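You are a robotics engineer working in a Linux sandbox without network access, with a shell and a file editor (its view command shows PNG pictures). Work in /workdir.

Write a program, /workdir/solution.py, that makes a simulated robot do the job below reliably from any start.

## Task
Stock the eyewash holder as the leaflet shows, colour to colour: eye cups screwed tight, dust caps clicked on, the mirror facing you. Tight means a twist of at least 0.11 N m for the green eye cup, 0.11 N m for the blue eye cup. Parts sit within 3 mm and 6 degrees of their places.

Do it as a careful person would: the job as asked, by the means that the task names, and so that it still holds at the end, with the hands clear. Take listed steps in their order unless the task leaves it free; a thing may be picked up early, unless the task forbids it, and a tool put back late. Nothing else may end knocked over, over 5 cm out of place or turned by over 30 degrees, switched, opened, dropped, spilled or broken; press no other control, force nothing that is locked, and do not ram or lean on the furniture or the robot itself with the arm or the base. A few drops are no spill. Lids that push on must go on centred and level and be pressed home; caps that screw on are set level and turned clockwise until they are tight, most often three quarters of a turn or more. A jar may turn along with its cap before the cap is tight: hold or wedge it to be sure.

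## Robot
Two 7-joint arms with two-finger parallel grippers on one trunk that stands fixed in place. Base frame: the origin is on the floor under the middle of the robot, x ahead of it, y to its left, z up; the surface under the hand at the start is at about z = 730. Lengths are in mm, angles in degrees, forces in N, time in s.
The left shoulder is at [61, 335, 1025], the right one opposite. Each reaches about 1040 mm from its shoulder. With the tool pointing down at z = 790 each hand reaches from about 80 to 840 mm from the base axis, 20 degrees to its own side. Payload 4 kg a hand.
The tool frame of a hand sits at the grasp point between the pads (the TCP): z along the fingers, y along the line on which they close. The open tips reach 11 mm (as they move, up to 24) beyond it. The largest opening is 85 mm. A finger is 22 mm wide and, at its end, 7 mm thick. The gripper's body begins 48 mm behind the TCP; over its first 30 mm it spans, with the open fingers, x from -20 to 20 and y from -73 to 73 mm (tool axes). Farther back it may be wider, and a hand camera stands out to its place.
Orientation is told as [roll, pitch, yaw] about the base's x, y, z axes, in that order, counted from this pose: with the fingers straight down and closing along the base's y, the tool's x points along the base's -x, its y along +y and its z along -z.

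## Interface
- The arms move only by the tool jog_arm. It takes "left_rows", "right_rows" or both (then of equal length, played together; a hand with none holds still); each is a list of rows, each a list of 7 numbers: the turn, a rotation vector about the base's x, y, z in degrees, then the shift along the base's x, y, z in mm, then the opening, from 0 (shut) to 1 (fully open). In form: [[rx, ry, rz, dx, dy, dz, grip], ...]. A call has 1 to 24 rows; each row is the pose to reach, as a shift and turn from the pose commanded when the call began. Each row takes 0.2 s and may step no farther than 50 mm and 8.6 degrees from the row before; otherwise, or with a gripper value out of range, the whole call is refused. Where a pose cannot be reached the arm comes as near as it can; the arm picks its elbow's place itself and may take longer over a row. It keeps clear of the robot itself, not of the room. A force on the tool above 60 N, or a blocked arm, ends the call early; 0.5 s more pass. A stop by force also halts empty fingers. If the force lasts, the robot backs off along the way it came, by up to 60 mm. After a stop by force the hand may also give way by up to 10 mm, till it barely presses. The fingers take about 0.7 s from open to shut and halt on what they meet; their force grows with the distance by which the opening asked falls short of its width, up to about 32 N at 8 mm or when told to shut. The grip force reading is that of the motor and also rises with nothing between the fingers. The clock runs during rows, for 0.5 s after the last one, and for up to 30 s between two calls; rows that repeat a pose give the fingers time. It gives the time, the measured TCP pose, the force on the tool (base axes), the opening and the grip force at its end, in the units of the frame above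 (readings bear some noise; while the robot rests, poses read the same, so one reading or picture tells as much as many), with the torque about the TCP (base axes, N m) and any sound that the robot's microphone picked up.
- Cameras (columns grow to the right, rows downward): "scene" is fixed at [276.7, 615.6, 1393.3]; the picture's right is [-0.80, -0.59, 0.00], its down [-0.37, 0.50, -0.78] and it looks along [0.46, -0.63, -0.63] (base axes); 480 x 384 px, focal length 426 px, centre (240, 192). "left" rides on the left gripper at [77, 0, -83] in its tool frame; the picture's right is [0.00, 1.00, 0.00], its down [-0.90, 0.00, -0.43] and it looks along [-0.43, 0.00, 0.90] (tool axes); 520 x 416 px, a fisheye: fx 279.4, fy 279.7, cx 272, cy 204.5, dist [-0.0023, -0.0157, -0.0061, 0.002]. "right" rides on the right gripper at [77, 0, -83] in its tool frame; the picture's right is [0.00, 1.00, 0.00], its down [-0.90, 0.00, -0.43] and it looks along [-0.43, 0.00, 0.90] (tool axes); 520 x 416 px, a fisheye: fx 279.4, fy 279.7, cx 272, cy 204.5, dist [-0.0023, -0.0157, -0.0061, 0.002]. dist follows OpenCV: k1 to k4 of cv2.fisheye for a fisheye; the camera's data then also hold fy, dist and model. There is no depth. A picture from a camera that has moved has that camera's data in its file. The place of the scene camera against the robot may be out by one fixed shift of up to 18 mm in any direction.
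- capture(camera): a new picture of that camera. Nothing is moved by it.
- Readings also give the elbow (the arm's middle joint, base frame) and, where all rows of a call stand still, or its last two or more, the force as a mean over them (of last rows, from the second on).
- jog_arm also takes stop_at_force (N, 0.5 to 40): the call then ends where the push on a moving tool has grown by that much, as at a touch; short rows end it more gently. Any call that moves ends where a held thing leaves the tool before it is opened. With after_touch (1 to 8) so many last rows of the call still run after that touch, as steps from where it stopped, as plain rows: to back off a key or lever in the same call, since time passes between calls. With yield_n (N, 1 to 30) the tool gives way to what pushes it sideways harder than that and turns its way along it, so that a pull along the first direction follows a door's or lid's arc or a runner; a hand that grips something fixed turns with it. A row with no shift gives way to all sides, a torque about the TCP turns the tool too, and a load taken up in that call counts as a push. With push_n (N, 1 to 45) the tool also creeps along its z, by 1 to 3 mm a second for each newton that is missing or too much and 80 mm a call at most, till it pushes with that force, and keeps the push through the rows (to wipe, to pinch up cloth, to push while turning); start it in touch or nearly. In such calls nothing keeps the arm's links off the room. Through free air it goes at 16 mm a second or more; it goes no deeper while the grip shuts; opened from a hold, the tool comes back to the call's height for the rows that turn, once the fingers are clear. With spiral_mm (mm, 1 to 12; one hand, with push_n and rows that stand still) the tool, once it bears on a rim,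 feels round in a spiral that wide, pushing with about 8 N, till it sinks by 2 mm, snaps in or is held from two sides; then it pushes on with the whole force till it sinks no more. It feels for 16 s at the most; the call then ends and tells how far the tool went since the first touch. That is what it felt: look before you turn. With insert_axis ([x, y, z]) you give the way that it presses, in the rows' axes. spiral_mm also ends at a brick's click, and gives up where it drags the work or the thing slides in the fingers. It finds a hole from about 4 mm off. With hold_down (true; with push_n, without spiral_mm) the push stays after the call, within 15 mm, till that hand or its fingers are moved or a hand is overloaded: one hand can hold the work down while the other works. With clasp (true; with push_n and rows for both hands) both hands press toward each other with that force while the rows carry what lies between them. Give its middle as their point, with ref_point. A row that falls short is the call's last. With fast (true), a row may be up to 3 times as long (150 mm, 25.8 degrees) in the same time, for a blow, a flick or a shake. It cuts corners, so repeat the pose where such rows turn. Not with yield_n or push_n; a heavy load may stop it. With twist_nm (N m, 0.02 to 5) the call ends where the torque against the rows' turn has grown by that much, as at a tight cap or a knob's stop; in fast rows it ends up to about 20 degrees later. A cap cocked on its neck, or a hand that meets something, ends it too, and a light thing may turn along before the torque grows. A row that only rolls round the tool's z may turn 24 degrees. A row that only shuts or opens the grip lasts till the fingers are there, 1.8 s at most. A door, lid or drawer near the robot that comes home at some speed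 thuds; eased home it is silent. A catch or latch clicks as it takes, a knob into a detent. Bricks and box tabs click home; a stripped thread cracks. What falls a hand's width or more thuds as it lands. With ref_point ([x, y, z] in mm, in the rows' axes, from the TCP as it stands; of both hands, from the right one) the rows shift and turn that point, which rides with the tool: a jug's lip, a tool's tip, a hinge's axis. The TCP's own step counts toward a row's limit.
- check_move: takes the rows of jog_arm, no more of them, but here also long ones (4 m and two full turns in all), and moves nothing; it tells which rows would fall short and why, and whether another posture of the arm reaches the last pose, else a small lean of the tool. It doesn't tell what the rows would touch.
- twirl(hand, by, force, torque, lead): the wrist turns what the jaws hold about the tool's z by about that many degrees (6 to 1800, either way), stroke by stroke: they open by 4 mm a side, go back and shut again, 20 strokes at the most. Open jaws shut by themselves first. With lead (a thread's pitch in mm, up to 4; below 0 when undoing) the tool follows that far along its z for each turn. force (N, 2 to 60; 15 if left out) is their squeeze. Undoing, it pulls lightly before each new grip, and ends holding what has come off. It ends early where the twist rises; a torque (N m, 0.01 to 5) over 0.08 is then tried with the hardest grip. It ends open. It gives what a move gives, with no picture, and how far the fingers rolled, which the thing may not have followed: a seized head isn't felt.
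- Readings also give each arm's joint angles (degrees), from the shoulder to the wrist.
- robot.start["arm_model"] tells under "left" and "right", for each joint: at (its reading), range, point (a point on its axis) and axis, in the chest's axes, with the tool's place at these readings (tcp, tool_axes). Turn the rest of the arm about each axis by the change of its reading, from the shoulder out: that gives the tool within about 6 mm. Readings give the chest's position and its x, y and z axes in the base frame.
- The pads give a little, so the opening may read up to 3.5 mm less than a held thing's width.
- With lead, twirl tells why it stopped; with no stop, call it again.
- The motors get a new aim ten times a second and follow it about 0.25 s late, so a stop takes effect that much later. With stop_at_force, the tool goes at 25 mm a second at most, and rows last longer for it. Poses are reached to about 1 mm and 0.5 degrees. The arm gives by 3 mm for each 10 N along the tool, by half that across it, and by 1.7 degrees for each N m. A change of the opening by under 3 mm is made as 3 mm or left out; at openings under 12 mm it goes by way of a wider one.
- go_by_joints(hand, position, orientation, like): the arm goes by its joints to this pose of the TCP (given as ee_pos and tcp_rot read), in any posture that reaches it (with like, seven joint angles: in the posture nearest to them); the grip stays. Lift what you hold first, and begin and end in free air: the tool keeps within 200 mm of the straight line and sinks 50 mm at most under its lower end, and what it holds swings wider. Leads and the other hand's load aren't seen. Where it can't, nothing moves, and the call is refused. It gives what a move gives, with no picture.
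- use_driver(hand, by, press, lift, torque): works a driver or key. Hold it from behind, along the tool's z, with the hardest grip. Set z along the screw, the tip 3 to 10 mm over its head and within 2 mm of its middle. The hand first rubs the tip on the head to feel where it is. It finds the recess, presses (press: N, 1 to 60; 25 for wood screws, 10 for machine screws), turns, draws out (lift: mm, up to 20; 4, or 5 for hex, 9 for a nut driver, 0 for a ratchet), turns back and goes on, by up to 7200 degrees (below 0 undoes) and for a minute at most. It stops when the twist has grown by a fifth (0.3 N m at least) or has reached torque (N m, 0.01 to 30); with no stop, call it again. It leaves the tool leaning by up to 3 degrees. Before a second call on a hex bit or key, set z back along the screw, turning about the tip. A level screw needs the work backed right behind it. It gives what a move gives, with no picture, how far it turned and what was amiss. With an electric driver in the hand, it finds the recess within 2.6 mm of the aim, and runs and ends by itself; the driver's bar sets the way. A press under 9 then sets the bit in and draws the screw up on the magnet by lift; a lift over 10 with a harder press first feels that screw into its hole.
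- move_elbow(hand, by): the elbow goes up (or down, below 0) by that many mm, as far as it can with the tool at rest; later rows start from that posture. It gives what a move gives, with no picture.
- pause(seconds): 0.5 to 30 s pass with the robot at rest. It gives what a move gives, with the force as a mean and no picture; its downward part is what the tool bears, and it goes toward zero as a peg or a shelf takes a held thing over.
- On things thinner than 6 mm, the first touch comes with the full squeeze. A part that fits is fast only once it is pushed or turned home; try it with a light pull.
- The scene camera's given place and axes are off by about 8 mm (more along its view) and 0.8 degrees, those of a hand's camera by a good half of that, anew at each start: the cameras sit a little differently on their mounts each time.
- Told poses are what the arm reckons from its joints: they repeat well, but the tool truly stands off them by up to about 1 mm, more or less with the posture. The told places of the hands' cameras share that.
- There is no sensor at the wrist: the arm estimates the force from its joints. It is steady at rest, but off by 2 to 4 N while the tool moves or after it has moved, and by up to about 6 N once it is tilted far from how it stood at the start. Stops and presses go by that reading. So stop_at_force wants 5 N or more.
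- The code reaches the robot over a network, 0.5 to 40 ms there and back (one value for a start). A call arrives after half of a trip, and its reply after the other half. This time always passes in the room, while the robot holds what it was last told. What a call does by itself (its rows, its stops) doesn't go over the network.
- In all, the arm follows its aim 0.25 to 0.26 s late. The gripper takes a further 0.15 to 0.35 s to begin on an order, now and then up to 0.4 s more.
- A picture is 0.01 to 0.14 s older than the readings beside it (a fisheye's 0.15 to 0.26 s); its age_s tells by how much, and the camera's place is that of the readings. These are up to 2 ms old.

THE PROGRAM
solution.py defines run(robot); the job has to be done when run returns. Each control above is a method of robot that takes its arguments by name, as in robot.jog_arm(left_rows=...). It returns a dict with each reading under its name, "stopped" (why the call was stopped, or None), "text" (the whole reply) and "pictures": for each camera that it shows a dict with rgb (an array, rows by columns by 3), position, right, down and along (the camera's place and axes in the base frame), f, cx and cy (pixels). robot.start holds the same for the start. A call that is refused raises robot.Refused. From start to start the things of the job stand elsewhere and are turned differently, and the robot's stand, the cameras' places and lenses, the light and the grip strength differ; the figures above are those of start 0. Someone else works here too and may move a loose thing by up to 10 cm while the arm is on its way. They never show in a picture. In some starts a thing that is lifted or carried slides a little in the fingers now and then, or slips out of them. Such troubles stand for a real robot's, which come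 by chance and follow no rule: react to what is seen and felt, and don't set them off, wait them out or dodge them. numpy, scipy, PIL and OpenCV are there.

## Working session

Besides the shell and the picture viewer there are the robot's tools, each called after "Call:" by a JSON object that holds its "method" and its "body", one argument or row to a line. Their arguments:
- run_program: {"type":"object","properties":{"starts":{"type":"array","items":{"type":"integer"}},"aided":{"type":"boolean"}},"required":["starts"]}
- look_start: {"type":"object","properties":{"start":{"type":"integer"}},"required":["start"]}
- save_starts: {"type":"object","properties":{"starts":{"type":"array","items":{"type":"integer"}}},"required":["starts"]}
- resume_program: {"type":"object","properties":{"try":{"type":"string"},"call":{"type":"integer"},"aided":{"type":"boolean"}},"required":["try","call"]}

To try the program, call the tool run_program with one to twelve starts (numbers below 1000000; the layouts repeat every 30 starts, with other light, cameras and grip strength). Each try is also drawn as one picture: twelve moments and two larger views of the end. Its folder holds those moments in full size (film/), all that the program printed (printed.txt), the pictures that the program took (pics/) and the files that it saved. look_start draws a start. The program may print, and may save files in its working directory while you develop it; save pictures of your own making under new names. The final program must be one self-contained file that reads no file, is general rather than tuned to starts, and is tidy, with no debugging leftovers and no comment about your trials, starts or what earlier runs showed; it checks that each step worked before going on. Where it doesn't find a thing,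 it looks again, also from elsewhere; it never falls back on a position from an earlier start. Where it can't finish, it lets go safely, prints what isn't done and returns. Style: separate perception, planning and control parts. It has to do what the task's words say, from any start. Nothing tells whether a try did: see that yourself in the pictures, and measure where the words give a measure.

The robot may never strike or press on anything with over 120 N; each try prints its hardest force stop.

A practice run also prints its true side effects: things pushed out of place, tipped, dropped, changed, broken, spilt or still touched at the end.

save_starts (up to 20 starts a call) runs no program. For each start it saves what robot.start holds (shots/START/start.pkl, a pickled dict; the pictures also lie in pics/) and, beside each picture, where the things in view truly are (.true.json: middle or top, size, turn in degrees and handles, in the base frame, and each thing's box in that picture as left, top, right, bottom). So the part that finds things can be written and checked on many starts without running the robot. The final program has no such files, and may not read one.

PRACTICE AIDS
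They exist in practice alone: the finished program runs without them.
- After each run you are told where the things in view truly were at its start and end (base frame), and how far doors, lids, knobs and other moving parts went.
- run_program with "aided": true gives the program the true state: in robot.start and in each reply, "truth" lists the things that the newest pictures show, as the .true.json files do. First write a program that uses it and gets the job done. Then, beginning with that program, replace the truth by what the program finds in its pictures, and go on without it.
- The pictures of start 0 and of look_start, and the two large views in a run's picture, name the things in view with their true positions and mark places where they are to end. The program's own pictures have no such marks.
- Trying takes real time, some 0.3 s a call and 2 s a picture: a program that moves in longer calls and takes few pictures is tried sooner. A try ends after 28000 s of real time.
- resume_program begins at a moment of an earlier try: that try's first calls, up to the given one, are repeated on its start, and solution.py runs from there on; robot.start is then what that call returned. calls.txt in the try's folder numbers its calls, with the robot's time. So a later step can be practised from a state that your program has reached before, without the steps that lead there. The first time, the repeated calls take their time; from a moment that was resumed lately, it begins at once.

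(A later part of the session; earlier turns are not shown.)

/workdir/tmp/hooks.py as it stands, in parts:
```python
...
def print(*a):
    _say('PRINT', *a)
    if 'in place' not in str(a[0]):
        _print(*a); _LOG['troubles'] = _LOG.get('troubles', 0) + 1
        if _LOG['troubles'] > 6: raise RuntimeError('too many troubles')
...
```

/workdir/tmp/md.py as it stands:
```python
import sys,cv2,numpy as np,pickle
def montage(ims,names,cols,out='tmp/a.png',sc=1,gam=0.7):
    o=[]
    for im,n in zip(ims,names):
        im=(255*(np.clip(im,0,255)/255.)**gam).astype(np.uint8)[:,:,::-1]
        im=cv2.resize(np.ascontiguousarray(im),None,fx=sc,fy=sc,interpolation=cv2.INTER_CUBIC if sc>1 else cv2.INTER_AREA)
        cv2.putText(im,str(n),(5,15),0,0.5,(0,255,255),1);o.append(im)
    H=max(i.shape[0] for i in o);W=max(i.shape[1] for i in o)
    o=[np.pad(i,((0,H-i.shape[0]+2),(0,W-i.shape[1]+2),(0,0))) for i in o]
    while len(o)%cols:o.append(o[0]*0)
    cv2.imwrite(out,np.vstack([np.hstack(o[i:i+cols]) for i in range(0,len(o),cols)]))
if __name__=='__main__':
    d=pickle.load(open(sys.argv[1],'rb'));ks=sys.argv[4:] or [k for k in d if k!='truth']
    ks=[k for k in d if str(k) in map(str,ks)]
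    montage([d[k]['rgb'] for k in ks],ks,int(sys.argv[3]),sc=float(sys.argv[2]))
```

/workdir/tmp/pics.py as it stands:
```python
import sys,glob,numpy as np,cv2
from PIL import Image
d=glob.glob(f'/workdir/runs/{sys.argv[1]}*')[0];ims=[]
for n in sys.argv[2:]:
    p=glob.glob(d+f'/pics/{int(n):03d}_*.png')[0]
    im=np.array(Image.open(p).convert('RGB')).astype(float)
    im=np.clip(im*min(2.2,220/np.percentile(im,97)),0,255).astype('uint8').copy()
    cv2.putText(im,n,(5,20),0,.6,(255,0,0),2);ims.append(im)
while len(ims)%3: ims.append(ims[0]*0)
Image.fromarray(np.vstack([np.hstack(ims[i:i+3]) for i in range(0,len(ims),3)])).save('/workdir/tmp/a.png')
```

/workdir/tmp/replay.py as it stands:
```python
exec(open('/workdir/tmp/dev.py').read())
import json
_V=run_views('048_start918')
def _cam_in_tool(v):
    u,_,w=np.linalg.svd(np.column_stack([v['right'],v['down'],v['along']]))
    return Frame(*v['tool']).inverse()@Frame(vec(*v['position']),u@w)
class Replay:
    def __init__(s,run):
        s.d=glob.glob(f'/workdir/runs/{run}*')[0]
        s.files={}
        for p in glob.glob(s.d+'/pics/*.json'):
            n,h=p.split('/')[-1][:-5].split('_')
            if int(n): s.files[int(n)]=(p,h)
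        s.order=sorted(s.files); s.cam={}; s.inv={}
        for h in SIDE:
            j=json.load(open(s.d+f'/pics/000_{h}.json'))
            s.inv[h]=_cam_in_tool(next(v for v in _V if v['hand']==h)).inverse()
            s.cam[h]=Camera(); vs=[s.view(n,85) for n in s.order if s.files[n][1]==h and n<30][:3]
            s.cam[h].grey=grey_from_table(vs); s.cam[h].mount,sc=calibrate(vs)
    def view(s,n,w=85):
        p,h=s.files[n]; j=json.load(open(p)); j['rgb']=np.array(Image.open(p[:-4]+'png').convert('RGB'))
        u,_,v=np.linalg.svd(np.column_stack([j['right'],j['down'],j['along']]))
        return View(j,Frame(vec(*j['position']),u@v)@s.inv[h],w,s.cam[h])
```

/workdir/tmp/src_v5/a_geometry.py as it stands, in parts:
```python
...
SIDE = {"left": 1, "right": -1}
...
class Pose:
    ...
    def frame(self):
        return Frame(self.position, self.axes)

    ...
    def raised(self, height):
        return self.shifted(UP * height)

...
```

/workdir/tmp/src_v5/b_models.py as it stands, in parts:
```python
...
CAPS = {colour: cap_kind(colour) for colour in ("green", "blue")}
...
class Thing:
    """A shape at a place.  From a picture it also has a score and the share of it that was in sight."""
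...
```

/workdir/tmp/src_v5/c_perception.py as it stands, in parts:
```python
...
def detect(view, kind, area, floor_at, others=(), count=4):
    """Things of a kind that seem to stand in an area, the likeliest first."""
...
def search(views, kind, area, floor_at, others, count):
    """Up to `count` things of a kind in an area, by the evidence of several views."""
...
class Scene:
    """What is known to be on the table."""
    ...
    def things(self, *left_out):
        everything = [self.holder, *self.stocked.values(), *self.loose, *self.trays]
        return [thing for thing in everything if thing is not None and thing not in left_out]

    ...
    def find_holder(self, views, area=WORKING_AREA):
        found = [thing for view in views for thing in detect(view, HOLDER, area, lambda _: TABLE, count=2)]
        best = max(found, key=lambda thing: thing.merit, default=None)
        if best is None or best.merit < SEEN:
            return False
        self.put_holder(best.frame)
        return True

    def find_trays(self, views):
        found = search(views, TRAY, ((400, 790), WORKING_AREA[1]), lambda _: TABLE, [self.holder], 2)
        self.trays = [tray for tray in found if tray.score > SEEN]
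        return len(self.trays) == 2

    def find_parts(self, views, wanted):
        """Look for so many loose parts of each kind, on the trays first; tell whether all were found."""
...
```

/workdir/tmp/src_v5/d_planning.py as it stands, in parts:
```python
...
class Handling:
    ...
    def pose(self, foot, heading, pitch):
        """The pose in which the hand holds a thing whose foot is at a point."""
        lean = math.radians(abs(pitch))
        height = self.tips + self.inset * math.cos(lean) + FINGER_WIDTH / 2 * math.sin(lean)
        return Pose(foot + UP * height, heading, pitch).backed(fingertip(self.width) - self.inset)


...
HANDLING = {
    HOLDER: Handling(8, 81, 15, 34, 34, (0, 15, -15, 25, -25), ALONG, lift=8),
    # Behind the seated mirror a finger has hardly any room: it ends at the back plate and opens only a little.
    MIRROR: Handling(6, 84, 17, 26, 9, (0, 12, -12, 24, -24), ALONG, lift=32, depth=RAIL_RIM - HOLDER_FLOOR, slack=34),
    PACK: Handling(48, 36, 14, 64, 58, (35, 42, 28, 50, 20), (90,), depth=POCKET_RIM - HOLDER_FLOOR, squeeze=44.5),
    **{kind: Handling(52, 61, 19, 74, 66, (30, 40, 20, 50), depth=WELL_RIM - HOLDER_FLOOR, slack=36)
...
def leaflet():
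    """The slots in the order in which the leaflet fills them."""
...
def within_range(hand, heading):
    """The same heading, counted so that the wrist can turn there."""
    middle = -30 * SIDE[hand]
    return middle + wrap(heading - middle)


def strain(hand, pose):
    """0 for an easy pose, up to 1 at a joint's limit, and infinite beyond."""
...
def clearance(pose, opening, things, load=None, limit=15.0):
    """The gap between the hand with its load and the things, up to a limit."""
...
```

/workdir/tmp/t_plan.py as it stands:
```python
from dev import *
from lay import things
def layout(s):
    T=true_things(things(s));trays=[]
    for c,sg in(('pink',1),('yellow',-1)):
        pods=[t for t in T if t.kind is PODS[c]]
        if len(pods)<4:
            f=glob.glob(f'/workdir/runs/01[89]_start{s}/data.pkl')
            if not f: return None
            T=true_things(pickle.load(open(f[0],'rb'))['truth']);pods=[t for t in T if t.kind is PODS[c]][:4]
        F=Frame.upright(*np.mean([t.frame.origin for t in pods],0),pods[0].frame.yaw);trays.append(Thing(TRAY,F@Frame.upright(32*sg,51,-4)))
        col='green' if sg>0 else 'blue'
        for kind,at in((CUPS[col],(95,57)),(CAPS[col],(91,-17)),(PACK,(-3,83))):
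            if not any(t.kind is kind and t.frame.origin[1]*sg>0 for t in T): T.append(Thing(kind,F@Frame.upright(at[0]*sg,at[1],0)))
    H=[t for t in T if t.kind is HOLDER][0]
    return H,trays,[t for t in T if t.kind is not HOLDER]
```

```bash
cd /workdir && export OMP_NUM_THREADS=1 && cat tmp/dev.py | head -40; cat > tmp/t955.py <<'E'
exec(open('/workdir/tmp/replay.py').read())
R=Replay('053_start955')
print([(n,R.files[n][1][0]) for n in R.order])
E
python tmp/t955.py
```

```text
import sys,glob,pickle,time,re
sys.path.insert(0,'/workdir/tmp')
from md import montage
exec(compile(''.join(open(f).read() for f in sorted(glob.glob('/workdir/src/[a-z]_*.py'))),'sol','exec'))
np.set_printoptions(suppress=True,precision=2,linewidth=200)
FILES=sorted(glob.glob('/workdir/runs/01[89]*/data.pkl'))
def kind_of(n):
    c=n.split()[0]
    return HOLDER if 'holder' in n else BOTTLES[c] if 'bottle' in n else CUPS[c] if 'cup' in n else CAPS[c] if 'cap' in n else PODS[c] if 'pod' in n else PACK if 'pack' in n else MIRROR
def true_things(T):
    return [Thing(kind_of(t['name']),Frame.upright(*t['centre'][:2],t['foot_top_z'][0],t['yaw'])) for t in T]
def mkview(p,cam=None): return View(p,Frame(*p['tool']),p['width'],cam or Camera())
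def draw(view,things,others=(),sc=3,box=None,gain=1.3):
    P=[view.project(t.frame.out(outline(view,t,[o for o in others if o is not t])[0])) for t in things];P=np.vstack(P)
    if box is None:
        c=view.project(things[0].middle) if len(P)==0 else (P.min(0)+P.max(0))/2;box=(c[0]-150/sc*1.0,c[1]-150/sc,300/sc,300/sc)
    x,y,w,h=box;M=np.array([[sc,0,-x*sc],[0,sc,-y*sc]],float)
    im=cv2.warpAffine(np.asarray(view.lens['rgb']),M,(int(w*sc),int(h*sc)),flags=cv2.INTER_CUBIC).astype(np.float32)*gain
    for u,v in (P-[x,y])*sc:
        if 0<=u<im.shape[1]-1 and 0<=v<im.shape[0]-1: im[int(round(v)),int(round(u))]=(255,0,0)
    return im
def grid_init(view,t,span=12,step=2):
    pts,al,_=outline(view,t);best=None
    if len(pts)<10: return t
    ch=view.rgb[...,0];P,N,own=t.kind.skin(4.)
    k=np.array([t.kind.solids[i].colour in('yellow','pink') for i in own])&(N[:,2]>.9);P=t.frame.out(P[k])
    g=np.arange(-span,span+.1,step);D=np.array([[a,b,0] for a in g for b in g])
    s=sample(ch,view.project(P[None]+D[:,None])).mean(1)
    return Thing(t.kind,t.frame.shifted(D[s.argmax()]))
KINDS={k.name:k for k in [HOLDER,TRAY,MIRROR,PACK,*BOTTLES.values(),*CUPS.values(),*CAPS.values(),*PODS.values(),*TOPPLED.values()]}
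from PIL import Image
def run_views(run):
    d=sorted(glob.glob(f'/workdir/runs/{run}*'))[0]
    V=pickle.load(open(d+'/views.pkl','rb'))
    pics=sorted([p for p in glob.glob(d+'/pics/*.png') if not p.split('/')[-1].startswith('000_')],key=lambda p:int(p.split('/')[-1].split('_')[0]))
    for v,p in zip(V,pics): v['file']=p
    return V
def thing_of(t): return Thing(KINDS[t[0]],Frame(t[1],t[2]))
def load_view(v,mount=None):
    p=dict(v,rgb=np.array(Image.open(v['file']).convert('RGB')))
[(7, 'l'), (11, 'l'), (15, 'l'), (19, 'r'), (22, 'r'), (26, 'r'), (30, 'r'), (44, 'r'), (49, 'l'), (54, 'l'), (66, 'l'), (75, 'l'), (85, 'l'), (90, 'r'), (95, 'r'), (105, 'r'), (113, 'r'), (126, 'r'), (132, 'l'), (136, 'l'), (146, 'l'), (150, 'l'), (181, 'l'), (186, 'r'), (190, 'r'), (200, 'r'), (203, 'r'), (230, 'r'), (234, 'l'), (238, 'l'), (248, 'l'), (251, 'l'), (272, 'l'), (276, 'r'), (280, 'r'), (284, 'r'), (289, 'l'), (293, 'l'), (296, 'l'), (299, 'r'), (302, 'r'), (305, 'r'), (308, 'l'), (311, 'l'), (314, 'l'), (318, 'r'), (321, 'r'), (324, 'r'), (327, 'l'), (331, 'l'), (334, 'l'), (337, 'r'), (340, 'r'), (345, 'r'), (348, 'l'), (352, 'l'), (359, 'l'), (364, 'l'), (372, 'l'), (377, 'r'), (381, 'r'), (391, 'r'), (399, 'r'), (408, 'r'), (412, 'r'), (416, 'r'), (420, 'r'), (425, 'r'), (430, 'r'), (436, 'r'), (440, 'r'), (444, 'r'), (448, 'r'), (456, 'r'), (462, 'r'), (472, 'r'), (476, 'r'), (479, 'r'), (484, 'r'), (492, 'r'), (498, 'r'), (508, 'r'), (512, 'r'), (517, 'l'), (521, 'l'), (530, 'l'), (535, 'l'), (542, 'l'), (546, 'l'), (549, 'l'), (553, 'l'), (562, 'l'), (570, 'l'), (580, 'l'), (584, 'l'), (587, 'l'), (591, 'l'), (600, 'l'), (608, 'l'), (614, 'l'), (619, 'l'), (622, 'l'), (626, 'l'), (632, 'l'), (640, 'l'), (645, 'l'), (649, 'l'), (652, 'l'), (657, 'l'), (662, 'l'), (667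, 'l'), (672, 'l'), (680, 'l'), (683, 'l'), (687, 'l'), (691, 'r'), (695, 'r'), (703, 'r'), (707, 'r'), (714, 'r'), (719, 'r'), (722, 'r'), (726, 'r'), (730, 'l'), (735, 'r'), (739, 'l'), (744, 'l'), (748, 'l'), (751, 'r'), (754, 'r'), (757, 'r'), (760, 'r'), (766, 'r'), (773, 'r'), (779, 'r'), (788, 'l'), (792, 'l'), (795, 'l'), (798, 'r'), (801, 'r'), (804, 'r'), (807, 'r'), (814, 'r'), (821, 'r'), (827, 'r'), (835, 'l'), (838, 'l'), (841, 'l'), (845, 'r'), (848, 'r'), (852, 'r'), (855, 'r'), (861, 'r'), (867, 'r'), (873, 'r'), (881, 'l'), (884, 'l'), (887, 'l'), (891, 'r'), (896, 'r'), (899, 'r'), (902, 'l'), (906, 'r'), (911, 'l'), (914, 'l'), (917, 'l'), (920, 'r'), (923, 'r'), (926, 'r')]
```

```bash
cd /workdir && export OMP_NUM_THREADS=1 && cat > tmp/t955.py <<'E'
exec(open('/workdir/tmp/replay.py').read())
R=Replay('053_start955')
V=[R.view(n) for n in (7,11,15,19,22,26)]
S=Scene(); S.find_holder(V); S.find_trays(V)
print(S.find_parts(V,Counter(s.kind for s in leaflet())))
for t in S.things(): print(t.kind.name,t.frame.origin,round(t.frame.yaw),round(t.score,2))
k=CAPS['blue']
oth=[t for t in S.things(*S.trays) if t.kind is not k]
for tray in S.trays:
    area=[(m-135,m+135) for m in tray.frame.origin[:2]]
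    for v,n in zip(V,(7,11,15,19,22,26)):
        print(n,[(t.frame.origin.round(),round(t.score,2),round(t.in_sight,2)) for t in detect(v,k,area,S.floor_at,oth,3)])
for h in SIDE: print(h,R.cam[h].grey,R.cam[h].mount)
E
python tmp/t955.py; python tmp/pics.py 053_start955 26 276 280 284 760 766
```

```text
True
holder [598.27 -56.76 730.  ] -152 1.0
green bottle [777.95 269.79 730.  ] -90 0.54
blue bottle [ 635.69 -370.45  734.  ] -97 0.5
mirror [613.33 259.57 734.  ] -95 0.69
yellow pod [ 517.09 -342.75  734.  ] -97 0.62
yellow pod [ 467.84 -337.29  734.  ] -97 0.6
yellow pod [ 461.86 -386.66  734.  ] -97 0.57
yellow pod [ 511.14 -392.63  734.  ] -97 0.57
pink pod [447.54 243.01 734.  ] -95 0.6
pink pod [499.33 236.46 734.  ] -95 0.56
pink pod [501.91 287.97 734.  ] -95 0.55
pink pod [452.31 292.83 734.  ] -95 0.55
eye pad pack [ 571.85 -378.03  734.  ] -97 0.84
eye pad pack [559.42 258.3  734.  ] -95 0.78
green eye cup [522.81 165.13 734.  ] -95 0.48
blue eye cup [ 556.06 -276.01  734.  ] -97 0.46
green dust cap [449.18 176.62 734.  ] -95 0.53
blue dust cap [ 484.07 -272.62  734.  ] -97 0.51
tray [522.66 227.5  730.  ] -95 0.62
tray [ 544.83 -339.93  730.  ] -97 0.59
7 []
11 []
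15 []
19 []
22 []
26 []
7 [(array([ 482., -271.,  734.]), 0.61, np.float64(0.86))]
11 []
15 []
19 [(array([ 484., -272.,  734.]), 0.28, np.float64(0.59))]
22 [(array([ 553., -274.,  734.]), 0.04, np.float64(0.14))]
26 [(array([ 484., -273.,  734.]), 0.65, np.float64(1.0)), (array([ 554., -273.,  734.]), 0.0, 0.0)]
left [107.52 113.93 116.45] [-3.47 -1.5   0.81 -0.1  -0.3  -0.26]
right [114.71 114.91 112.78] [-3.81  2.3  -4.22 -0.27  0.06 -0.01]
```

View /workdir/tmp/a.png

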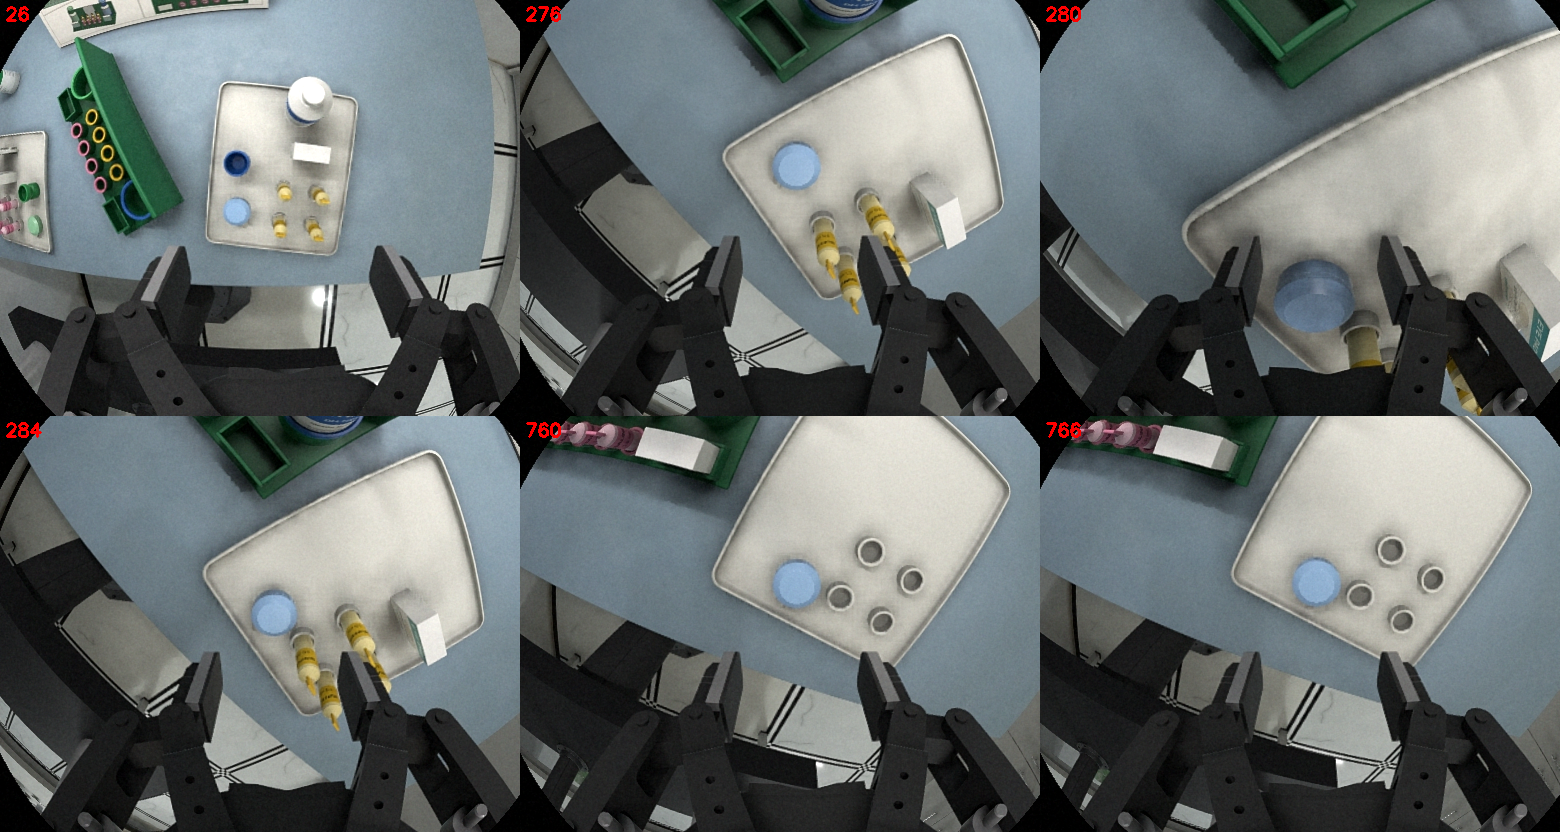

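```bash
cd /workdir && export OMP_NUM_THREADS=1 && cat > tmp/t955.py <<'E'
exec(open('/workdir/tmp/replay.py').read())
R=Replay('053_start955')
V=[R.view(n) for n in (7,11,15,19,22,26)]
S=Scene(); S.find_holder(V); S.find_trays(V)
V=[R.view(n) for n in (289,293,296,299,302,305)]
S.find_holder(V); L=leaflet()
for s in L[:5]: S.stocked[s]=Thing(s.kind,S.holder.frame@s.seat)
print(S.find_parts(V,Counter(s.kind for s in L[5:])))
for t in S.things(): print(t.kind.name,t.frame.origin,round(t.frame.yaw),round(t.score,2))
pickle.dump([(t.kind.name,t.frame.origin,t.frame.axes) for t in S.things()],open('/workdir/tmp/s955.pkl','wb'))
cap=next(t for t in S.loose if t.kind is CAPS['blue']); H=HANDLING[cap.kind]
for b in range(0,360,15):
    p=H.pose(cap.frame.origin,within_range('right',cap.frame.yaw+b),0)
    print(round(p.heading),round(strain('right',p),2),[(t.kind.name,round(c,1)) for t in S.things(cap) for c in [min(clearance(p.raised(h),56,[t]) for h in (0,20,45))] if c<6])
E
python tmp/t955.py; grep -n "" runs/053_start955/calls.txt | sed -n '236,250p' | cut -c1-150
```

```text
True
holder [583.4  -58.18 730.  ] -90 1.0
green bottle [600.84  53.75 738.  ] -90 1.0
blue bottle [ 599.96 -170.24  738.  ] -90 1.0
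green eye cup [600.84  53.75 854.  ] -90 1.0
blue eye cup [ 599.96 -170.24  854.  ] -90 1.0
green dust cap [600.84  53.75 886.5 ] -90 1.0
mirror [613.34 259.55 734.  ] -95 0.71
yellow pod [ 467.53 -336.94  734.  ] -97 0.63
yellow pod [ 515.97 -341.44  734.  ] -97 0.62
yellow pod [ 511.04 -392.73  734.  ] -97 0.57
yellow pod [ 461.54 -386.58  734.  ] -97 0.53
pink pod [499.2  236.39 734.  ] -95 0.61
pink pod [447.66 242.85 734.  ] -95 0.61
pink pod [452.44 292.34 734.  ] -95 0.59
pink pod [502.09 287.71 734.  ] -95 0.58
eye pad pack [ 571.94 -378.08  734.  ] -97 0.8
eye pad pack [559.37 258.65 734.  ] -95 0.79
blue dust cap [ 464.   -295.85  734.  ] -97 0.48
tray [522.66 227.5  730.  ] -95 0.62
tray [ 544.83 -339.93  730.  ] -97 0.59
-97 0.0 [('tray', -1.0)]
-82 0.0 [('tray', -1.7)]
-67 0.0 [('tray', -1.8)]
-52 0.0 [('yellow pod', 4.0), ('tray', 1.6)]
-37 0.0 [('yellow pod', -1.0), ('tray', 5.4)]
-22 0.0 [('yellow pod', -8.0), ('tray', 5.4)]
-7 0.0 [('yellow pod', -7.6), ('tray', 5.4)]
8 0.0 [('yellow pod', -8.6), ('tray', 5.4)]
23 0.0 [('yellow pod', -7.2), ('yellow pod', 4.3), ('tray', 5.4)]
38 0.0 [('yellow pod', -5.9), ('yellow pod', -0.5), ('tray', 1.6)]
53 0.0 [('yellow pod', 1.7), ('yellow pod', -0.5), ('tray', -1.8)]
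68 0.0 [('yellow pod', 5.4), ('yellow pod', 1.0), ('tray', -1.7)]
83 0.0 [('tray', -1.0)]
98 0.0 [('tray', -1.7)]
113 0.0 [('tray', -1.8)]
128 0.0 [('yellow pod', 4.0), ('tray', 1.6)]
143 0.0 [('yellow pod', -1.0), ('tray', 5.4)]
158 0.0 [('yellow pod', -8.0), ('tray', 5.4)]
173 0.0 [('yellow pod', -7.6), ('tray', 5.4)]
188 inf [('yellow pod', -8.6), ('tray', 5.4)]
203 inf [('yellow pod', -7.2), ('yellow pod', 4.3), ('tray', 5.4)]
-142 inf [('yellow pod', -5.9), ('yellow pod', -0.5), ('tray', 1.6)]
-127 inf [('yellow pod', 1.7), ('yellow pod', -0.5), ('tray', -1.8)]
-112 0.15 [('yellow pod', 5.4), ('yellow pod', 1.0), ('tray', -1.7)]
236:236 456.1 s pause
237:237 456.1 s capture
238:238 458.6 s jog_arm
239:239 460.9 s jog_arm
240:240 461.9 s pause
241:241 461.9 s capture
242:242 463.6 s jog_arm
243:243 465.1 s jog_arm
244:244 466.1 s pause
245:245 466.1 s capture
246:246 467.1 s jog_arm
247:247 468.5 s jog_arm
248:248 469.5 s pause
249:249 469.5 s capture
250:250 472.0 s jog_arm
```

```bash
cd /workdir && cat src/b_models.py
```

```text
# ======================================================================================
# Models: the shapes of the parts, of the holder and of the gripper
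# ======================================================================================

class Solid:
    """A convex body between two polygons, perhaps with a bore right through it."""

    def __init__(self, bottom, top, colour=None, bore=None, traced=True):
        self.bottom, self.top, self.colour, self.bore, self.traced = bottom, top, colour, bore, traced
        corners = np.vstack([bottom, top])
        self.low, self.high = corners.min(0), corners.max(0)
        ahead = np.roll(bottom, -1, 0) - bottom
        normals = unit(np.vstack([np.cross(ahead, top - bottom), np.cross(ahead[0], ahead[1]),
                                  np.cross(ahead[0], ahead[1])]))
        anchors = np.vstack([bottom, bottom[0], top[0]])
        self.normals = normals * np.sign(((anchors - corners.mean(0)) * normals).sum(1))[:, None]
        self.offsets = (self.normals * anchors).sum(1)

    def distance(self, points):
        """Distance to the body (a little short of it off a corner), below 0 inside."""
        outside = (points @ self.normals.T - self.offsets).max(-1)
        if self.bore is None:
            return outside
        return np.maximum(outside, -(points @ self.bore.normals[:-2].T - self.bore.offsets[:-2]).max(-1))

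    def entry(self, eye, rays):
        """How far each ray goes before it meets the body, and the normal of the face it meets."""
        enter, leave, face_in, _ = _span(self.normals, self.offsets, eye, rays)
        normal = self.normals[face_in]
        if self.bore is not None:
            bore_in, bore_out, _, face_out = _span(self.bore.normals[:-2], self.bore.offsets[:-2], eye, rays)
            through = (bore_in < enter) & (enter < bore_out)
            enter = np.where(through, bore_out, enter)
            normal = np.where(through[:, None], -self.bore.normals[face_out], normal)
        return np.where((enter < leave) & (enter > 0), enter, np.inf), normal

    def edges(self, eye):
        """Both ends of every edge that could show from the eye."""
        facing = self.normals[:-2] @ eye > self.offsets[:-2]
        shows = (facing != np.roll(facing, 1)) | (len(facing) == 4)
        rims = [self.bottom, self.top] + ([self.bore.bottom, self.bore.top] if self.bore else [])
        return (np.vstack(rims + [self.bottom[shows]]),
                np.vstack([np.roll(rim, -1, 0) for rim in rims] + [self.top[shows]]))

    def skin(self, spacing):
        """Points all over the outside, with their normals."""
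        def steps(length):
            return np.linspace(0, 1, max(2, math.ceil(length / spacing) + 1))
        points, normals = [], []
        count = len(self.bottom)
        girth = np.linalg.norm(self.top[1] - self.top[0])
        for i in range(0, count, 1 if count == 4 else max(1, min(4, int(spacing / girth)))):
            j = (i + 1) % count
            for across in steps(np.linalg.norm(self.top[j] - self.top[i]))[:-1]:
                a = self.bottom[i] + across * (self.bottom[j] - self.bottom[i])
                b = self.top[i] + across * (self.top[j] - self.top[i])
                rows = [(a, b, i)]
                for rim, end, face in ((self.bottom, a, -2), (self.top, b, -1)):
                    inner = rim.mean(0) if self.bore is None else (
                        self.bore.bottom if face == -2 else self.bore.top)[i] + end - rim[i]
                    rows.append((end + 0.25 * (inner - end), end + 0.75 * (inner - end), face))
                for start, end, face in rows:
                    line = start + np.outer(steps(np.linalg.norm(end - start)), end - start)
                    points.append(line)
                    normals.append(np.tile(self.normals[face], (len(line), 1)))
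        return np.vstack(points), np.vstack(normals)


def _span(normals, offsets, eye, rays):
    """Where rays enter and leave the space inside some planes, and through which of them."""
    rate = rays @ normals.T
    reach = (offsets - normals @ eye) / np.where(np.abs(rate) < 1e-9, 1e-9, rate)
    going_in = np.where(rate <= -1e-9, reach, -np.inf)
    going_out = np.where(rate > -1e-9, reach, np.inf)
    return going_in.max(1), going_out.min(1), going_in.argmax(1), going_out.argmin(1)


def _circle(x, y, z, radius):
    angles = np.linspace(0, 2 * np.pi, 32, endpoint=False)
    return vec(x, y, z) + radius * 1.003 * np.column_stack([np.cos(angles), np.sin(angles), 0 * angles])


def _oblong(x, y, z):
    return np.array([[x[0], y[0], z], [x[1], y[0], z], [x[1], y[1], z], [x[0], y[1], z]], float)


def drum(z, radius, colour=None, at=(0, 0), bore=None, traced=True):
    """An upright cylinder, or a cone if two radii are given."""
    lower, upper = np.broadcast_to(radius, 2)
    hole = bore and drum(z, bore, at=at)
    return Solid(_circle(*at, z[0], lower), _circle(*at, z[1], upper), colour, hole, traced)


def block(x, y, z, colour=None, wall=None, traced=True):
    x, y = sorted(x), sorted(y)
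    hole = wall and block((x[0] + wall, x[1] - wall), (y[0] + wall, y[1] - wall), z)
    return Solid(_oblong(x, y, z[0]), _oblong(x, y, z[1]), colour, hole, traced)


def link(start, end, half_thickness, half_width):
    """A bar between two points of the y-z plane."""
    start, end = vec(0, *start), vec(0, *end)
    along = unit(end - start)
    across = np.cross(along, vec(1, 0, 0)) * half_thickness
    section = np.array([vec(i * half_width, 0, 0) + j * across for i, j in ((-1, -1), (1, -1), (1, 1), (-1, 1))])
    overhang = along * half_thickness * 0.7
    return Solid(start - overhang + section, end + overhang + section)


class Shape:
    """A rigid thing made of solids."""

    def __init__(self, solids):
        self.solids = solids
        self.low = np.min([s.low for s in solids], 0)
        self.high = np.max([s.high for s in solids], 0)
        self.middle = (self.low + self.high) / 2
        self.radius = np.linalg.norm(self.high - self.low) / 2

    def distance(self, points, limit):
        """The least distance of some points to the shape, at most `limit`."""
        points = points[np.all((points > self.low - limit) & (points < self.high + limit), 1)]
        for solid in self.solids if len(points) else ():
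            margin = max(limit, 0.0)
            near = points[np.all((points > solid.low - margin) & (points < solid.high + margin), 1)]
            if len(near):
                limit = min(limit, float(solid.distance(near).min()))
        return limit

    def cast(self, eye, rays):
        """For each ray: the distance to the first hit, the solid that is hit, and the normal there."""
        depths, normals = zip(*(solid.entry(eye, rays) for solid in self.solids))
        first, each = np.argmin(depths, 0), np.arange(len(rays))
        return np.array(depths)[first, each], first, np.array(normals)[first, each]

    @lru_cache(maxsize=None)
    def skin(self, spacing):
        """Points on the outside with their normals and the numbers of their solids."""
        points, normals = zip(*(solid.skin(spacing) for solid in self.solids))
        owner = np.repeat(np.arange(len(points)), [len(p) for p in points])
        points, normals = np.vstack(points), np.vstack(normals)
        bare = np.min([solid.distance(points + 0.3 * normals) for solid in self.solids], 0) > 0
        return points[bare], normals[bare], owner[bare]


class Kind(Shape):
    """A sort of thing.  Its frame sits in the middle of its foot, with x along its length.

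    `period` is the turn after which it looks the same (0 for round things).  `key` tells how to
    spot it: patches, each with its colour, height, length, width and place along y.
    `creased` marks light things, whose upper faces stand out against their own sides.
    `stand` is the height of the collar or posts that hold it upright on its tray.
    """

    def __init__(self, name, solids, key, period=0, creased=False, stand=0.0):
        super().__init__(solids)
        self.name, self.key, self.period, self.creased, self.stand = name, key, period, creased, stand
        self.height, self.standing = self.high[2], self


class Toppled(Kind):
    """A kind lying on its side, head toward y.  Its frame sits under the place where it is gripped."""

    def __init__(self, kind, grip, key):
        self.lying = Frame(vec(0, -grip, kind.high[1]), turned_by((-90, 0, 0)))
        solids = [Solid(self.lying.out(s.bottom), self.lying.out(s.top), s.colour) for s in kind.solids]
        super().__init__(f"toppled {kind.name}", solids, key, 360, kind.creased)
        self.standing = kind


def bottle_kind(colour):
    return Kind(f"{colour} bottle", [
        drum((0, 62), 26, "white"), drum((62, 95), 26, colour), drum((95, 102), 26, "white"),
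        drum((102, 115), (26, 13), "white"), drum((115, 130), 12, "white")],
        [("bright", 112, 44, 44, 0)], creased=True)


def cup_kind(colour):
    return Kind(f"{colour} eye cup", [
        drum((0, 19), 16, colour, bore=12.5), drum((19, 34), (13, 17.8), colour, bore=(9, 15.5)),
        drum((34, 42), 17.8, colour, bore=15.8)], [(colour, 28, 32, 32, 0)])


def cap_kind(colour):
    return Kind(f"{colour} dust cap", [
        drum((0, 15), 20.7, f"pale {colour}"), drum((15, 19), (20.7, 15.5), f"pale {colour}")],
        [(f"pale {colour}", 12, 38, 38, 0)])


def pod_kind(colour):
    pale = f"pale {colour}"
    return Kind(f"{colour} pod", [
        drum((0, 35), 9, pale), drum((35, 59), 9, colour), drum((59, 63), 9, pale), drum((63, 71), (9, 4), pale),
        block((-6, 6), (-1.5, 1.5), (71, 82), colour)], [(colour, 58, 18, 18, 0)], stand=14)


BOTTLES = {colour: bottle_kind(colour) for colour in ("green", "blue")}
CUPS = {colour: cup_kind(colour) for colour in ("green", "blue")}
CAPS = {colour: cap_kind(colour) for colour in ("green", "blue")}
PODS = {colour: pod_kind(colour) for colour in ("yellow", "pink")}
PACK = Kind("eye pad pack", [block((-24, 24), (-11, 11), (0, 62), "white")],
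            [("bright", 62, 48, 22, 0)], period=180, creased=True)
MIRROR = Kind("mirror", [block((-35, 35), (-3, 3), (0, 118), "white")],
              [("bright", 118, 70, 6, 0)], period=180, creased=True, stand=25)
TOPPLED = {kind: Toppled(kind, 66, [(colour, 40, 48, 33, 12), ("bright", 40, 48, 60, -35)])
           for colour, kind in BOTTLES.items()}

TRAY_FLOOR = 4.0
TRAY = Kind("tray", [
    block((-102, 102), (-122, 122), (0, TRAY_FLOOR), "white", traced=False),
    block((-104, 104), (-124, 124), (TRAY_FLOOR, 13), "white", wall=4)], [("white", 10, 208, 248, 0)], period=180)

HOLDER_FLOOR = 8.0
WELLS = {"green": (-112, 17), "blue": (112, 17)}
SOCKETS = {colour: [(x, y) for x in (-54, 54, -18, 18)] for colour, y in (("yellow", -5), ("pink", -45))}
POCKETS = [(-112, -45), (112, -45)]
RAILS = (0, 45)
PLATE = (57.5, 64.3)
SOCKET_RIM, WELL_RIM, POCKET_RIM, RAIL_RIM = 29.4, 46.1, 31.0, 70.0


def holder_kind():
    solids = [block((-149.6, 149.6), (-65, 65), (0, 7.5), "green"), block((-149, 149), PLATE, (7.5, 111), "green")]
    for colour, places in SOCKETS.items():
        for at in places:
            solids += [drum((7.5, 27.4), 13.1, "green", at, bore=9.55, traced=False),
                       drum((27.4, SOCKET_RIM), 13.27, colour, at, bore=9.45)]
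    for colour, at in WELLS.items():
        solids += [drum((7.5, 43), 30.9, "green", at, bore=27.1, traced=False),
                   drum((43, WELL_RIM), 31.1, colour, at, bore=27)]
    for x, y in POCKETS:
        solids.append(block((x - 27.9, x + 27.9), (y - 15, y + 15), (7.5, POCKET_RIM), "green", wall=3))
    for side in (-1, 1):
        solids.append(block((side * 30, side * 41), (38, 52), (7.5, RAIL_RIM), "green", traced=False))
    rows = [(colour, SOCKET_RIM, 134, 26, places[0][1]) for colour, places in SOCKETS.items()]
    return Kind("holder", solids, rows, period=360)


HOLDER = holder_kind()

FULL_OPENING, FINGER_WIDTH = 85.0, 22.0

# Straight edges on one side of the fully open gripper, in the tool frame: pad, links and palm.
GRIPPER_EDGES = np.array([
    [(11, 43.87, 5), (11, 43.8, -26)], [(11, 48.92, 5), (11, 48.97, -26)], [(11, 44.8, -26.5), (11, 48.1, -26.54)],
    [(7, 42.46, 10.85), (-7, 42.44, 10.82)], [(-10.88, 42.5, 6), (-10.91, 42.45, -25)],
    [(12.4, 72.67, -43.1), (12.2, 70.91, -58.11)], [(7, 66.11, -33.1), (6.93, 61.56, -31.36)],
    [(9.81, 14.98, -48.25), (9.76, 8.38, -48.23)], [(9.83, 5.86, -48.81), (9.62, 1.56, -49.86)]])


def fingertip(opening):
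    """How far the fingertips reach beyond the TCP."""
    return math.sqrt(57.5 ** 2 - (opening / 2 - 5.7) ** 2) - 33


@lru_cache(maxsize=None)
def gripper(opening):
    """The hand in its tool frame, at an opening in whole mm."""
    tip, half = fingertip(opening), opening / 2
    swing = math.radians(45.8 * (1 - opening / 85))
    solids = [block((-15, 15), (-25, 25), (-66, -48)), block((-20, 20), (-42, 42), (-100, -66)),
              drum((-150, -100), 39), drum((-300, -150), 44), block((62, 104), (-16, 16), (-114, -81)),
              block((39, 64), (-6, 6), (-126, -102)), block((40, 86), (-46, 46), (-170, -145)),
              block((-55, -32), (-16, 16), (-120, -82))]
    for side in (-1, 1):
        knuckle, heel = (side * (half + 7.5), tip - 44.5), (side * (half + 25.5), tip - 51)
        crank = (side * (30.6 + 31.5 * math.cos(swing) + 4.1 * math.sin(swing)),
                 -83.5 + 31.5 * math.sin(swing) - 4.1 * math.cos(swing))
        solids += [block((-11, 11), (side * half, side * (half + 7.5)), (tip - 39, tip)),
                   link((side * 13.2, -77.5), knuckle, 6.3, 19.5), link(knuckle, heel, 6, 13.5),
                   link(heel, crank, 6, 13.5), link(crank, (side * 30.6, -83.5), 7, 8)]
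    return Shape(solids)


@dataclass(eq=False)
class Thing:
    """A shape at a place.  From a picture it also has a score and the share of it that was in sight."""
    kind: Shape
    frame: Frame
    score: float = 1.0
    in_sight: float = 1.0

    @property
    def merit(self):
        return self.score * float(ramp(self.in_sight, 0.1, 0.6))

    def apart(self, other):
        return float(np.linalg.norm((self.frame.origin - other.frame.origin)[:2]))

    @property
    def middle(self):
        return self.frame.out(self.kind.middle)

    @property
    def top(self):
        return self.middle[2] + np.abs(self.frame.axes[2]) @ (self.kind.high - self.kind.middle)

    def depth(self, eye, rays):
        """How far rays from an eye go before they meet the thing."""
        depth = np.full(len(rays), np.inf)
        to_middle = self.middle - eye
        near = to_middle @ to_middle - (rays @ to_middle) ** 2 < self.kind.radius ** 2
        if near.any():
            depth[near] = self.kind.cast(self.frame.into(eye), rays[near] @ self.frame.axes)[0]
        return depth
```

```bash
cd /workdir && cat tmp/t_job.py; cat tmp/sub.py; cat tmp/hooks.py | head -80; ls tmp/*.py | tr '\n' ' '
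```

```text
# kinematic dry run of the real Job code: python t_job.py half [seed: move things about]
from t_plan import *
import dev
class FV:
    def __init__(s,h): s.tool=h.frame
class FH(Hand):
    def __init__(s,link,name):
        s.link,s.name,s.side,s.opening,s.pose,s.load,s.w=link,name,SIDE[name],85,home(name),None,85
    width=property(lambda s:s.w);flipped=False;frame=property(lambda s:s.pose.frame)
    def look(s): return FV(s)
    def grip(s,o): s.opening=s.w=o;return o
    def move(s,*p,step=45,opening=None):
        if opening is not None: s.grip(opening)
        s.pose=p[-1]
    def feel(s,p,force=6,step=5):
        j=s.link.job
        if force==7 and step==5 and s.load: s.pose=p.raised(6);return True
        s.pose=p;return False
    def bring(s,pt,t): s.pose=s.pose.shifted((t-s.frame.out(pt))*[1,1,0])
    def press(s,f,e): s.link.sounds.append('click')
    def screw(s,a,t): s.pose=s.pose.raised(-6);return 720,True
    def tug(s): return True
    def come_free(s): s.pose=s.pose.raised(45)
    def take_posture(s,p): s.pose=p
class FL:
    def __init__(s,r): s.sounds=[]
dev.Link,dev.Hand=FL,FH
dev.measure=lambda v,t,o=(),span=0:t
dev.tab_turn=dev.rise_in_hand=lambda *a:0.0
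Scene.follow=Scene.follow_around=Scene.follow_closely=lambda *a:True
Scene.misses=lambda *a:False
Job.survey=Job.get_ready=lambda *a:None
def close_on(self,hand,h): hand.w=h.width-.5
Job.close_on=close_on
OUT=[];dev.print=lambda x:OUT.append(x) if 'in place' not in x else None
def shuffle(rng,sc,n):
    for t in rng.choice([t for t in sc.loose if not t.kind.stand],n,replace=False):
        for _ in range(200):
            a=rng.uniform(0,6.28);p=t.frame.origin+rng.uniform(30,100)*vec(np.cos(a),np.sin(a),0);p[2]=sc.floor_at(p)
            c=Thing(t.kind,Frame.upright(*p,t.frame.yaw+rng.uniform(-20,20)*bool(t.kind.period)));P=c.frame.out(c.kind.skin(6.)[0])
            if p[0]>440 and all(o.kind.distance(o.frame.into(P),8)>=8 for o in sc.things(t,*sc.trays)) and all(tr.kind.solids[1].distance(tr.frame.into(P)).min()>0 for tr in sc.trays): t.frame=c.frame;break
if __name__=='__main__':
  for s in range(int(sys.argv[1]),30,2):
    L=layout(s)
    if L is None: print(s,'no truth');continue
    j=Job(None);j.link.job=j;j.scene.holder,j.scene.trays,j.scene.loose=L;t0=time.time();OUT.clear()
    j.persist('h',j.turn_holder)
    if len(sys.argv)>2: shuffle(np.random.default_rng(s+100*int(sys.argv[2])),j.scene,4)
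    before={t:t.frame for t in j.scene.loose}
    miss=j.run();print(s,'%.0fs'%(time.time()-t0),sorted(set(OUT)),miss,[(t.kind.name,t.frame.origin[:2].round(),round(t.frame.yaw)) for t in j.scene.loose],flush=True)
def sub(p,pairs):
    p='/workdir/src/'+p if '/' not in p else p
    s=open(p).read()
    for a,b in pairs:
        if isinstance(a,tuple):
            i=s.index(a[0]);j=s.index(a[1],i) if a[1] else len(s);s=s[:i]+b+s[j:]
        else:
            assert s.count(a)==1,(p,a,s.count(a));s=s.replace(a,b)
    open(p,'w').write(s)


# ---- development hooks
import pickle as _pk, time as _time, traceback as _tb
np.set_printoptions(suppress=True, precision=1, linewidth=200)
cv2.setNumThreads(1)
_LOG = dict(views=[], n=0, job=None, lines=[])
def _say(*a):
    j = _LOG['job']
    _LOG['lines'].append(f"[{_LOG['n']} t={j.link.readings.get('time', 0):.0f} v{len(_LOG['views']) - 1}] " + ' '.join(str(x) for x in a))
def _wrap(owner, name, after):
    f = getattr(owner, name) if not isinstance(owner, dict) else owner[name]
    def g(*a, **k):
        r = f(*a, **k); after(r, *a, **k); return r
    if isinstance(owner, dict): owner[name] = g
    else: setattr(owner, name, g)
def _plain(t): return (t.kind.name, t.frame.origin, t.frame.axes)
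def _called(r, link, tool, **k):
    _LOG['n'] += 1
    for h in _LOG['job'].hands.values() if hasattr(_LOG['job'], 'hands') else ():
        if f'{h.name}_rows' in k or k.get('hand') == h.name:
            _LOG.setdefault('joints', []).append(f"{_LOG['n']} {tool[:3]} {h.name} {h.frame.origin.round()} {vec(*h.reading('tcp_rot')).round()} J {vec(*h.reading('joint angles')).round()} E {vec(*h.reading('elbow')).round()}")
    if r.get('heard') or (r.get('stopped') and 'stop_at_force' not in k): _say('CALL', tool, r.get('stopped'), r.get('heard'))
    elif r.get('stopped') and 'as much as was asked' not in r['stopped']: _say('CALL', tool, r.get('stopped'))
def _looked(v, hand):
    _LOG['n'] += 1; sc = _LOG['job'].scene; _LOG['last'] = v
    _LOG['views'].append(dict({k: x for k, x in v.lens.items() if k != 'rgb'}, hand=hand.name, tool=(v.tool.origin, v.tool.axes), width=hand.width, mount=hand.camera.mount, grey=hand.camera.grey,
        things=[_plain(t) for t in sc.things()], load=hand.load and _plain(hand.load.thing(v.tool)), truth=_LOG.get('truth')))
    if hand.load and _LOG.get('truth'):
        th = hand.load.thing(v.tool); t = min(_LOG['truth'], key=lambda t: np.linalg.norm(vec(*t['centre']) - th.middle))
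        d = (vec(*t['centre']) - th.middle); _say('  TRUE', t['name'], 'off(tool)', d @ v.tool.axes, 'dz %.1f' % d[2], 'tilt', t['tilt'], 'w', hand.width)
_wrap(Link, 'call', _called); _wrap(Hand, 'look', _looked)
_follow = Scene.follow
def _f(self, view, thing, hiding=()):
    b = thing.frame; m = measure(view, thing, [*self.things(thing, *self.trays), *hiding]); r = _follow(self, view, thing, hiding)
    _say('  follow', thing.kind.name, r, 'score %.2f sight %.2f' % (m.score, m.in_sight), thing.frame.origin, 'd', (thing.frame.origin - b.origin)[:2], 'yaw %.1f' % thing.frame.yaw); return r
Scene.follow = _f
_wrap(globals(), 'tab_turn', lambda r, *a: abs(r) > 2 and _say('  spin', r))
_wrap(Job, 'look_while_holding', lambda r, *a: _say('  inhand', r))
_wrap(globals(), 'calibrate', lambda r, views: _say('calibrate', len(views), r[0], 'score %.2f' % r[1]))
_wrap(globals(), 'choose_part', lambda r, *a: _say('choose', r[0].kind.name, r[0].frame.origin, r[1]))
_wrap(Job, 'survey', lambda r, j, *a: _say('survey', [(t.kind.name, t.frame.origin[:2].round().tolist(), round(t.frame.yaw), round(t.score, 2)) for t in j.scene.things()]))
_wrap(Hand, 'feel', lambda r, h, p, force=6, step=5: _say('  feel', h.name, r, 'target', p.position, 'at', h.frame.origin, 'F', h.reading('force')))
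_wrap(Hand, 'grip', lambda r, h, o: _say('  grip', h.name, o, '->', r))
_wrap(Hand, 'bring', lambda r, h, pt, t: _say('  bring miss', (t - h.frame.out(pt))[:2], 'cmd-meas', h.pose.position - h.frame.origin))
_wrap(Hand, 'screw', lambda r, h, *a: _say('  screw', r, h.frame.origin))
_wrap(Hand, 'press', lambda r, h, *a: _say('  press done', h.frame.origin))
_print = print
def print(*a):
    _say('PRINT', *a)
    if 'in place' not in str(a[0]):
        _print(*a); _LOG['troubles'] = _LOG.get('troubles', 0) + 1
        if _LOG['troubles'] > 6: raise RuntimeError('too many troubles')
_init = Job.__init__
class _Robot:
    def __init__(self, r): self._r = r
    def __getattr__(self, k): return getattr(self._r, k)
    def capture(self, **k):
        r = self._r.capture(**k); _LOG['truth'] = r.get('truth'); return r
def _confirm(self, hand, slot):
    _c(self, hand, slot); v = _LOG['last']; t = self.scene.stocked[slot]; m = measure(v, t, self.scene.things(t, *self.scene.trays), span=3)
    _say('  confirm score %.2f sight %.2f' % (m.score, m.in_sight), (m.frame.origin - self.seat(slot).origin)[:2])
_wrap(Scene, 'misses', lambda r, sc, v, t: (lambda m: _say('  inspect', t.kind.name, 'score %.2f sight %.2f' % (m.score, m.in_sight), r))(measure(v, t, sc.things(t, *sc.trays), span=3)))
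_wrap(Hand, 'take_posture', lambda r, h, p: _say('  posture', h.name))
def _i(self, robot): robot = _Robot(robot); _LOG['job'] = self; _init(self, robot); self.slots = [s for i, s in enumerate(self.slots) if ONLY is None or i in ONLY]
Job.__init__ = _i
_run = run
def run(robot):
    t0 = _time.process_time()
    try: _run(robot)
    except Exception: _say(_tb.format_exc()); _print(_tb.format_exc()[-200:])
    _print('time', _LOG['job'].link.readings.get('time'), 'cpu %.0f' % (_time.process_time() - t0))
    open('joints.txt', 'w').write('\n'.join(_LOG.get('joints', [])))
    open('log.txt', 'w').write('\n'.join(_LOG['lines'])); _pk.dump(_LOG['views'], open('views.pkl', 'wb'))
_wrap(globals(), 'rise_in_hand', lambda r, *a: _say('  rise %.1f' % r))
tmp/b_models_with_toppled.py tmp/cal0.py tmp/cal1.py tmp/dev.py tmp/ends.py tmp/final_v1.py tmp/final_v2.py tmp/final_v3.py tmp/final_v4.py tmp/final_v5.py tmp/g1.py tmp/gather.py tmp/helper.py tmp/hook_fail.py tmp/hook_miss.py tmp/hook_topple.py tmp/hooks.py tmp/kin.py tmp/lay.py tmp/lib0.py tmp/lib1.py tmp/lint.py tmp/m.py tmp/margins.py tmp/md.py tmp/mont.py tmp/moved.py tmp/o.py tmp/pics.py tmp/puts.py tmp/puts2.py tmp/puts3.py tmp/q.py tmp/replay.py tmp/show.py tmp/slides.py tmp/sub.py tmp/t955.py tmp/t_aim.py tmp/t_aim2.py tmp/t_bias.py tmp/t_cal.py tmp/t_cal2.py tmp/t_cal3.py tmp/t_cal4.py tmp/t_cal5.py tmp/t_cap.py tmp/t_col.py tmp/t_col2.py tmp/t_det.py tmp/t_det2.py tmp/t_det3.py tmp/t_dim.py tmp/t_fin.py tmp/t_fin2.py tmp/t_fin3.py tmp/t_fin4.py tmp/t_grasp.py tmp/t_hold.py tmp/t_job.py tmp/t_lie.py tmp/t_lie2.py tmp/t_m942.py tmp/t_mir.py tmp/t_mir2.py tmp/t_mir2_gather.py tmp/t_pack_replay.py tmp/t_plan.py tmp/t_pod.py tmp/t_ready.py tmp/t_rise.py tmp/t_route.py tmp/t_slide.py tmp/t_slide2.py tmp/t_spin.py tmp/t_spin2.py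 tmp/t_spin3.py tmp/t_spin4.py tmp/t_st2.py tmp/t_steady.py tmp/t_sur.py tmp/t_sur2.py tmp/t_top.py tmp/t_tray.py tmp/t_yaw.py tmp/v.py tmp/v2.py tmp/v3.py tmp/v4.py tmp/vis0.py 
```

```bash
cd /workdir && python - <<'E'
import re,glob
# how far the things were found displaced in logged runs
for f in sorted(glob.glob('runs/0[34]*/log.txt')):
    for l in open(f):
        m=re.search(r'follow (.*?) True score (\S+) sight \S+ (\[.*?\]) d \[\s*(\S+)\s+(\S+?)\s*\]',l)
        if m:
            d=(float(m[4])**2+float(m[5])**2)**.5
            if d>14: print(f.split('/')[1],m[1],m[3],m[4],m[5],round(d))
E
```

```text
031_start307 holder [579.6 -44.6 730. ] 1.3 15.8 16
031_start307 holder [514.2 -61.  730. ] -65.4 -16.3 67
033_start605 blue eye cup [ 603.5 -286.8  734. ] 57.4 -51.5 77
033_start621 holder [641.5 -63.4 730. ] -9.5 -95.2 96
034_start631 holder [597.8  97.9 730. ] 2.3 78.5 79
034_start631 mirror [776.1 315.2 730. ] 117. -89. 147
034_start631 mirror [894.4 270.3 730. ] 118.3 -44.9 127
034_start637 mirror [600.2 252.9 734. ] -25.4 45.2 52
034_start650 mirror [670.9 192.6 730. ] 63.5 -38.5 74
034_start650 mirror [708.5 204.1 730. ] 57.3 -2.8 57
035_start637 mirror [530.7 270.3 734. ] 79.1 20.6 82
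035_start650 holder [621.9 -67.1 730. ] 4.6 89.9 90
035_start650 mirror [782.5  15.7 730. ] 59.8 0.2 60
035_start664 mirror [ 396.2 -262.5  730. ] -121.4 14.4 122
035_start664 mirror [ 513.6 -169.3  730. ] 117.5 93.3 150
035_start664 mirror [ 397.9 -167.7  730. ] -115.7 1.6 116
035_start664 mirror [425.9 -75.7 730. ] 28. 91.9 96
035_start688 holder [ 661.3 -136.3  730. ] -74.7 -6. 75
035_start688 eye pad pack [809.4 -38.3 730. ] 80.3 6.6 81
035_start688 eye pad pack [ 941.4 -119.6  730. ] 132. -81.2 155
035_start688 eye pad pack [524.1 192.2 734. ] -46.1 22.5 51
035_start688 mirror [ 576.7 -362.9  734. ] -26.4 92.3 96
035_start688 mirror [ 608.7 -345.7  734. ] 18.8 2.2 19
036_start650 mirror [561.7 199.  734. ] -39.5 -37.4 54
039_start631 holder [562.4  74.9 730. ] -33.1 55.4 65
039_start673 holder [561.7 -26.6 730. ] -72.5 17.9 75
046_start921 holder [661.8 -21.  730. ] 11.5 -52.3 54
047_start918 eye pad pack [789.9 -94.3 730. ] 30.3 -4. 31
```

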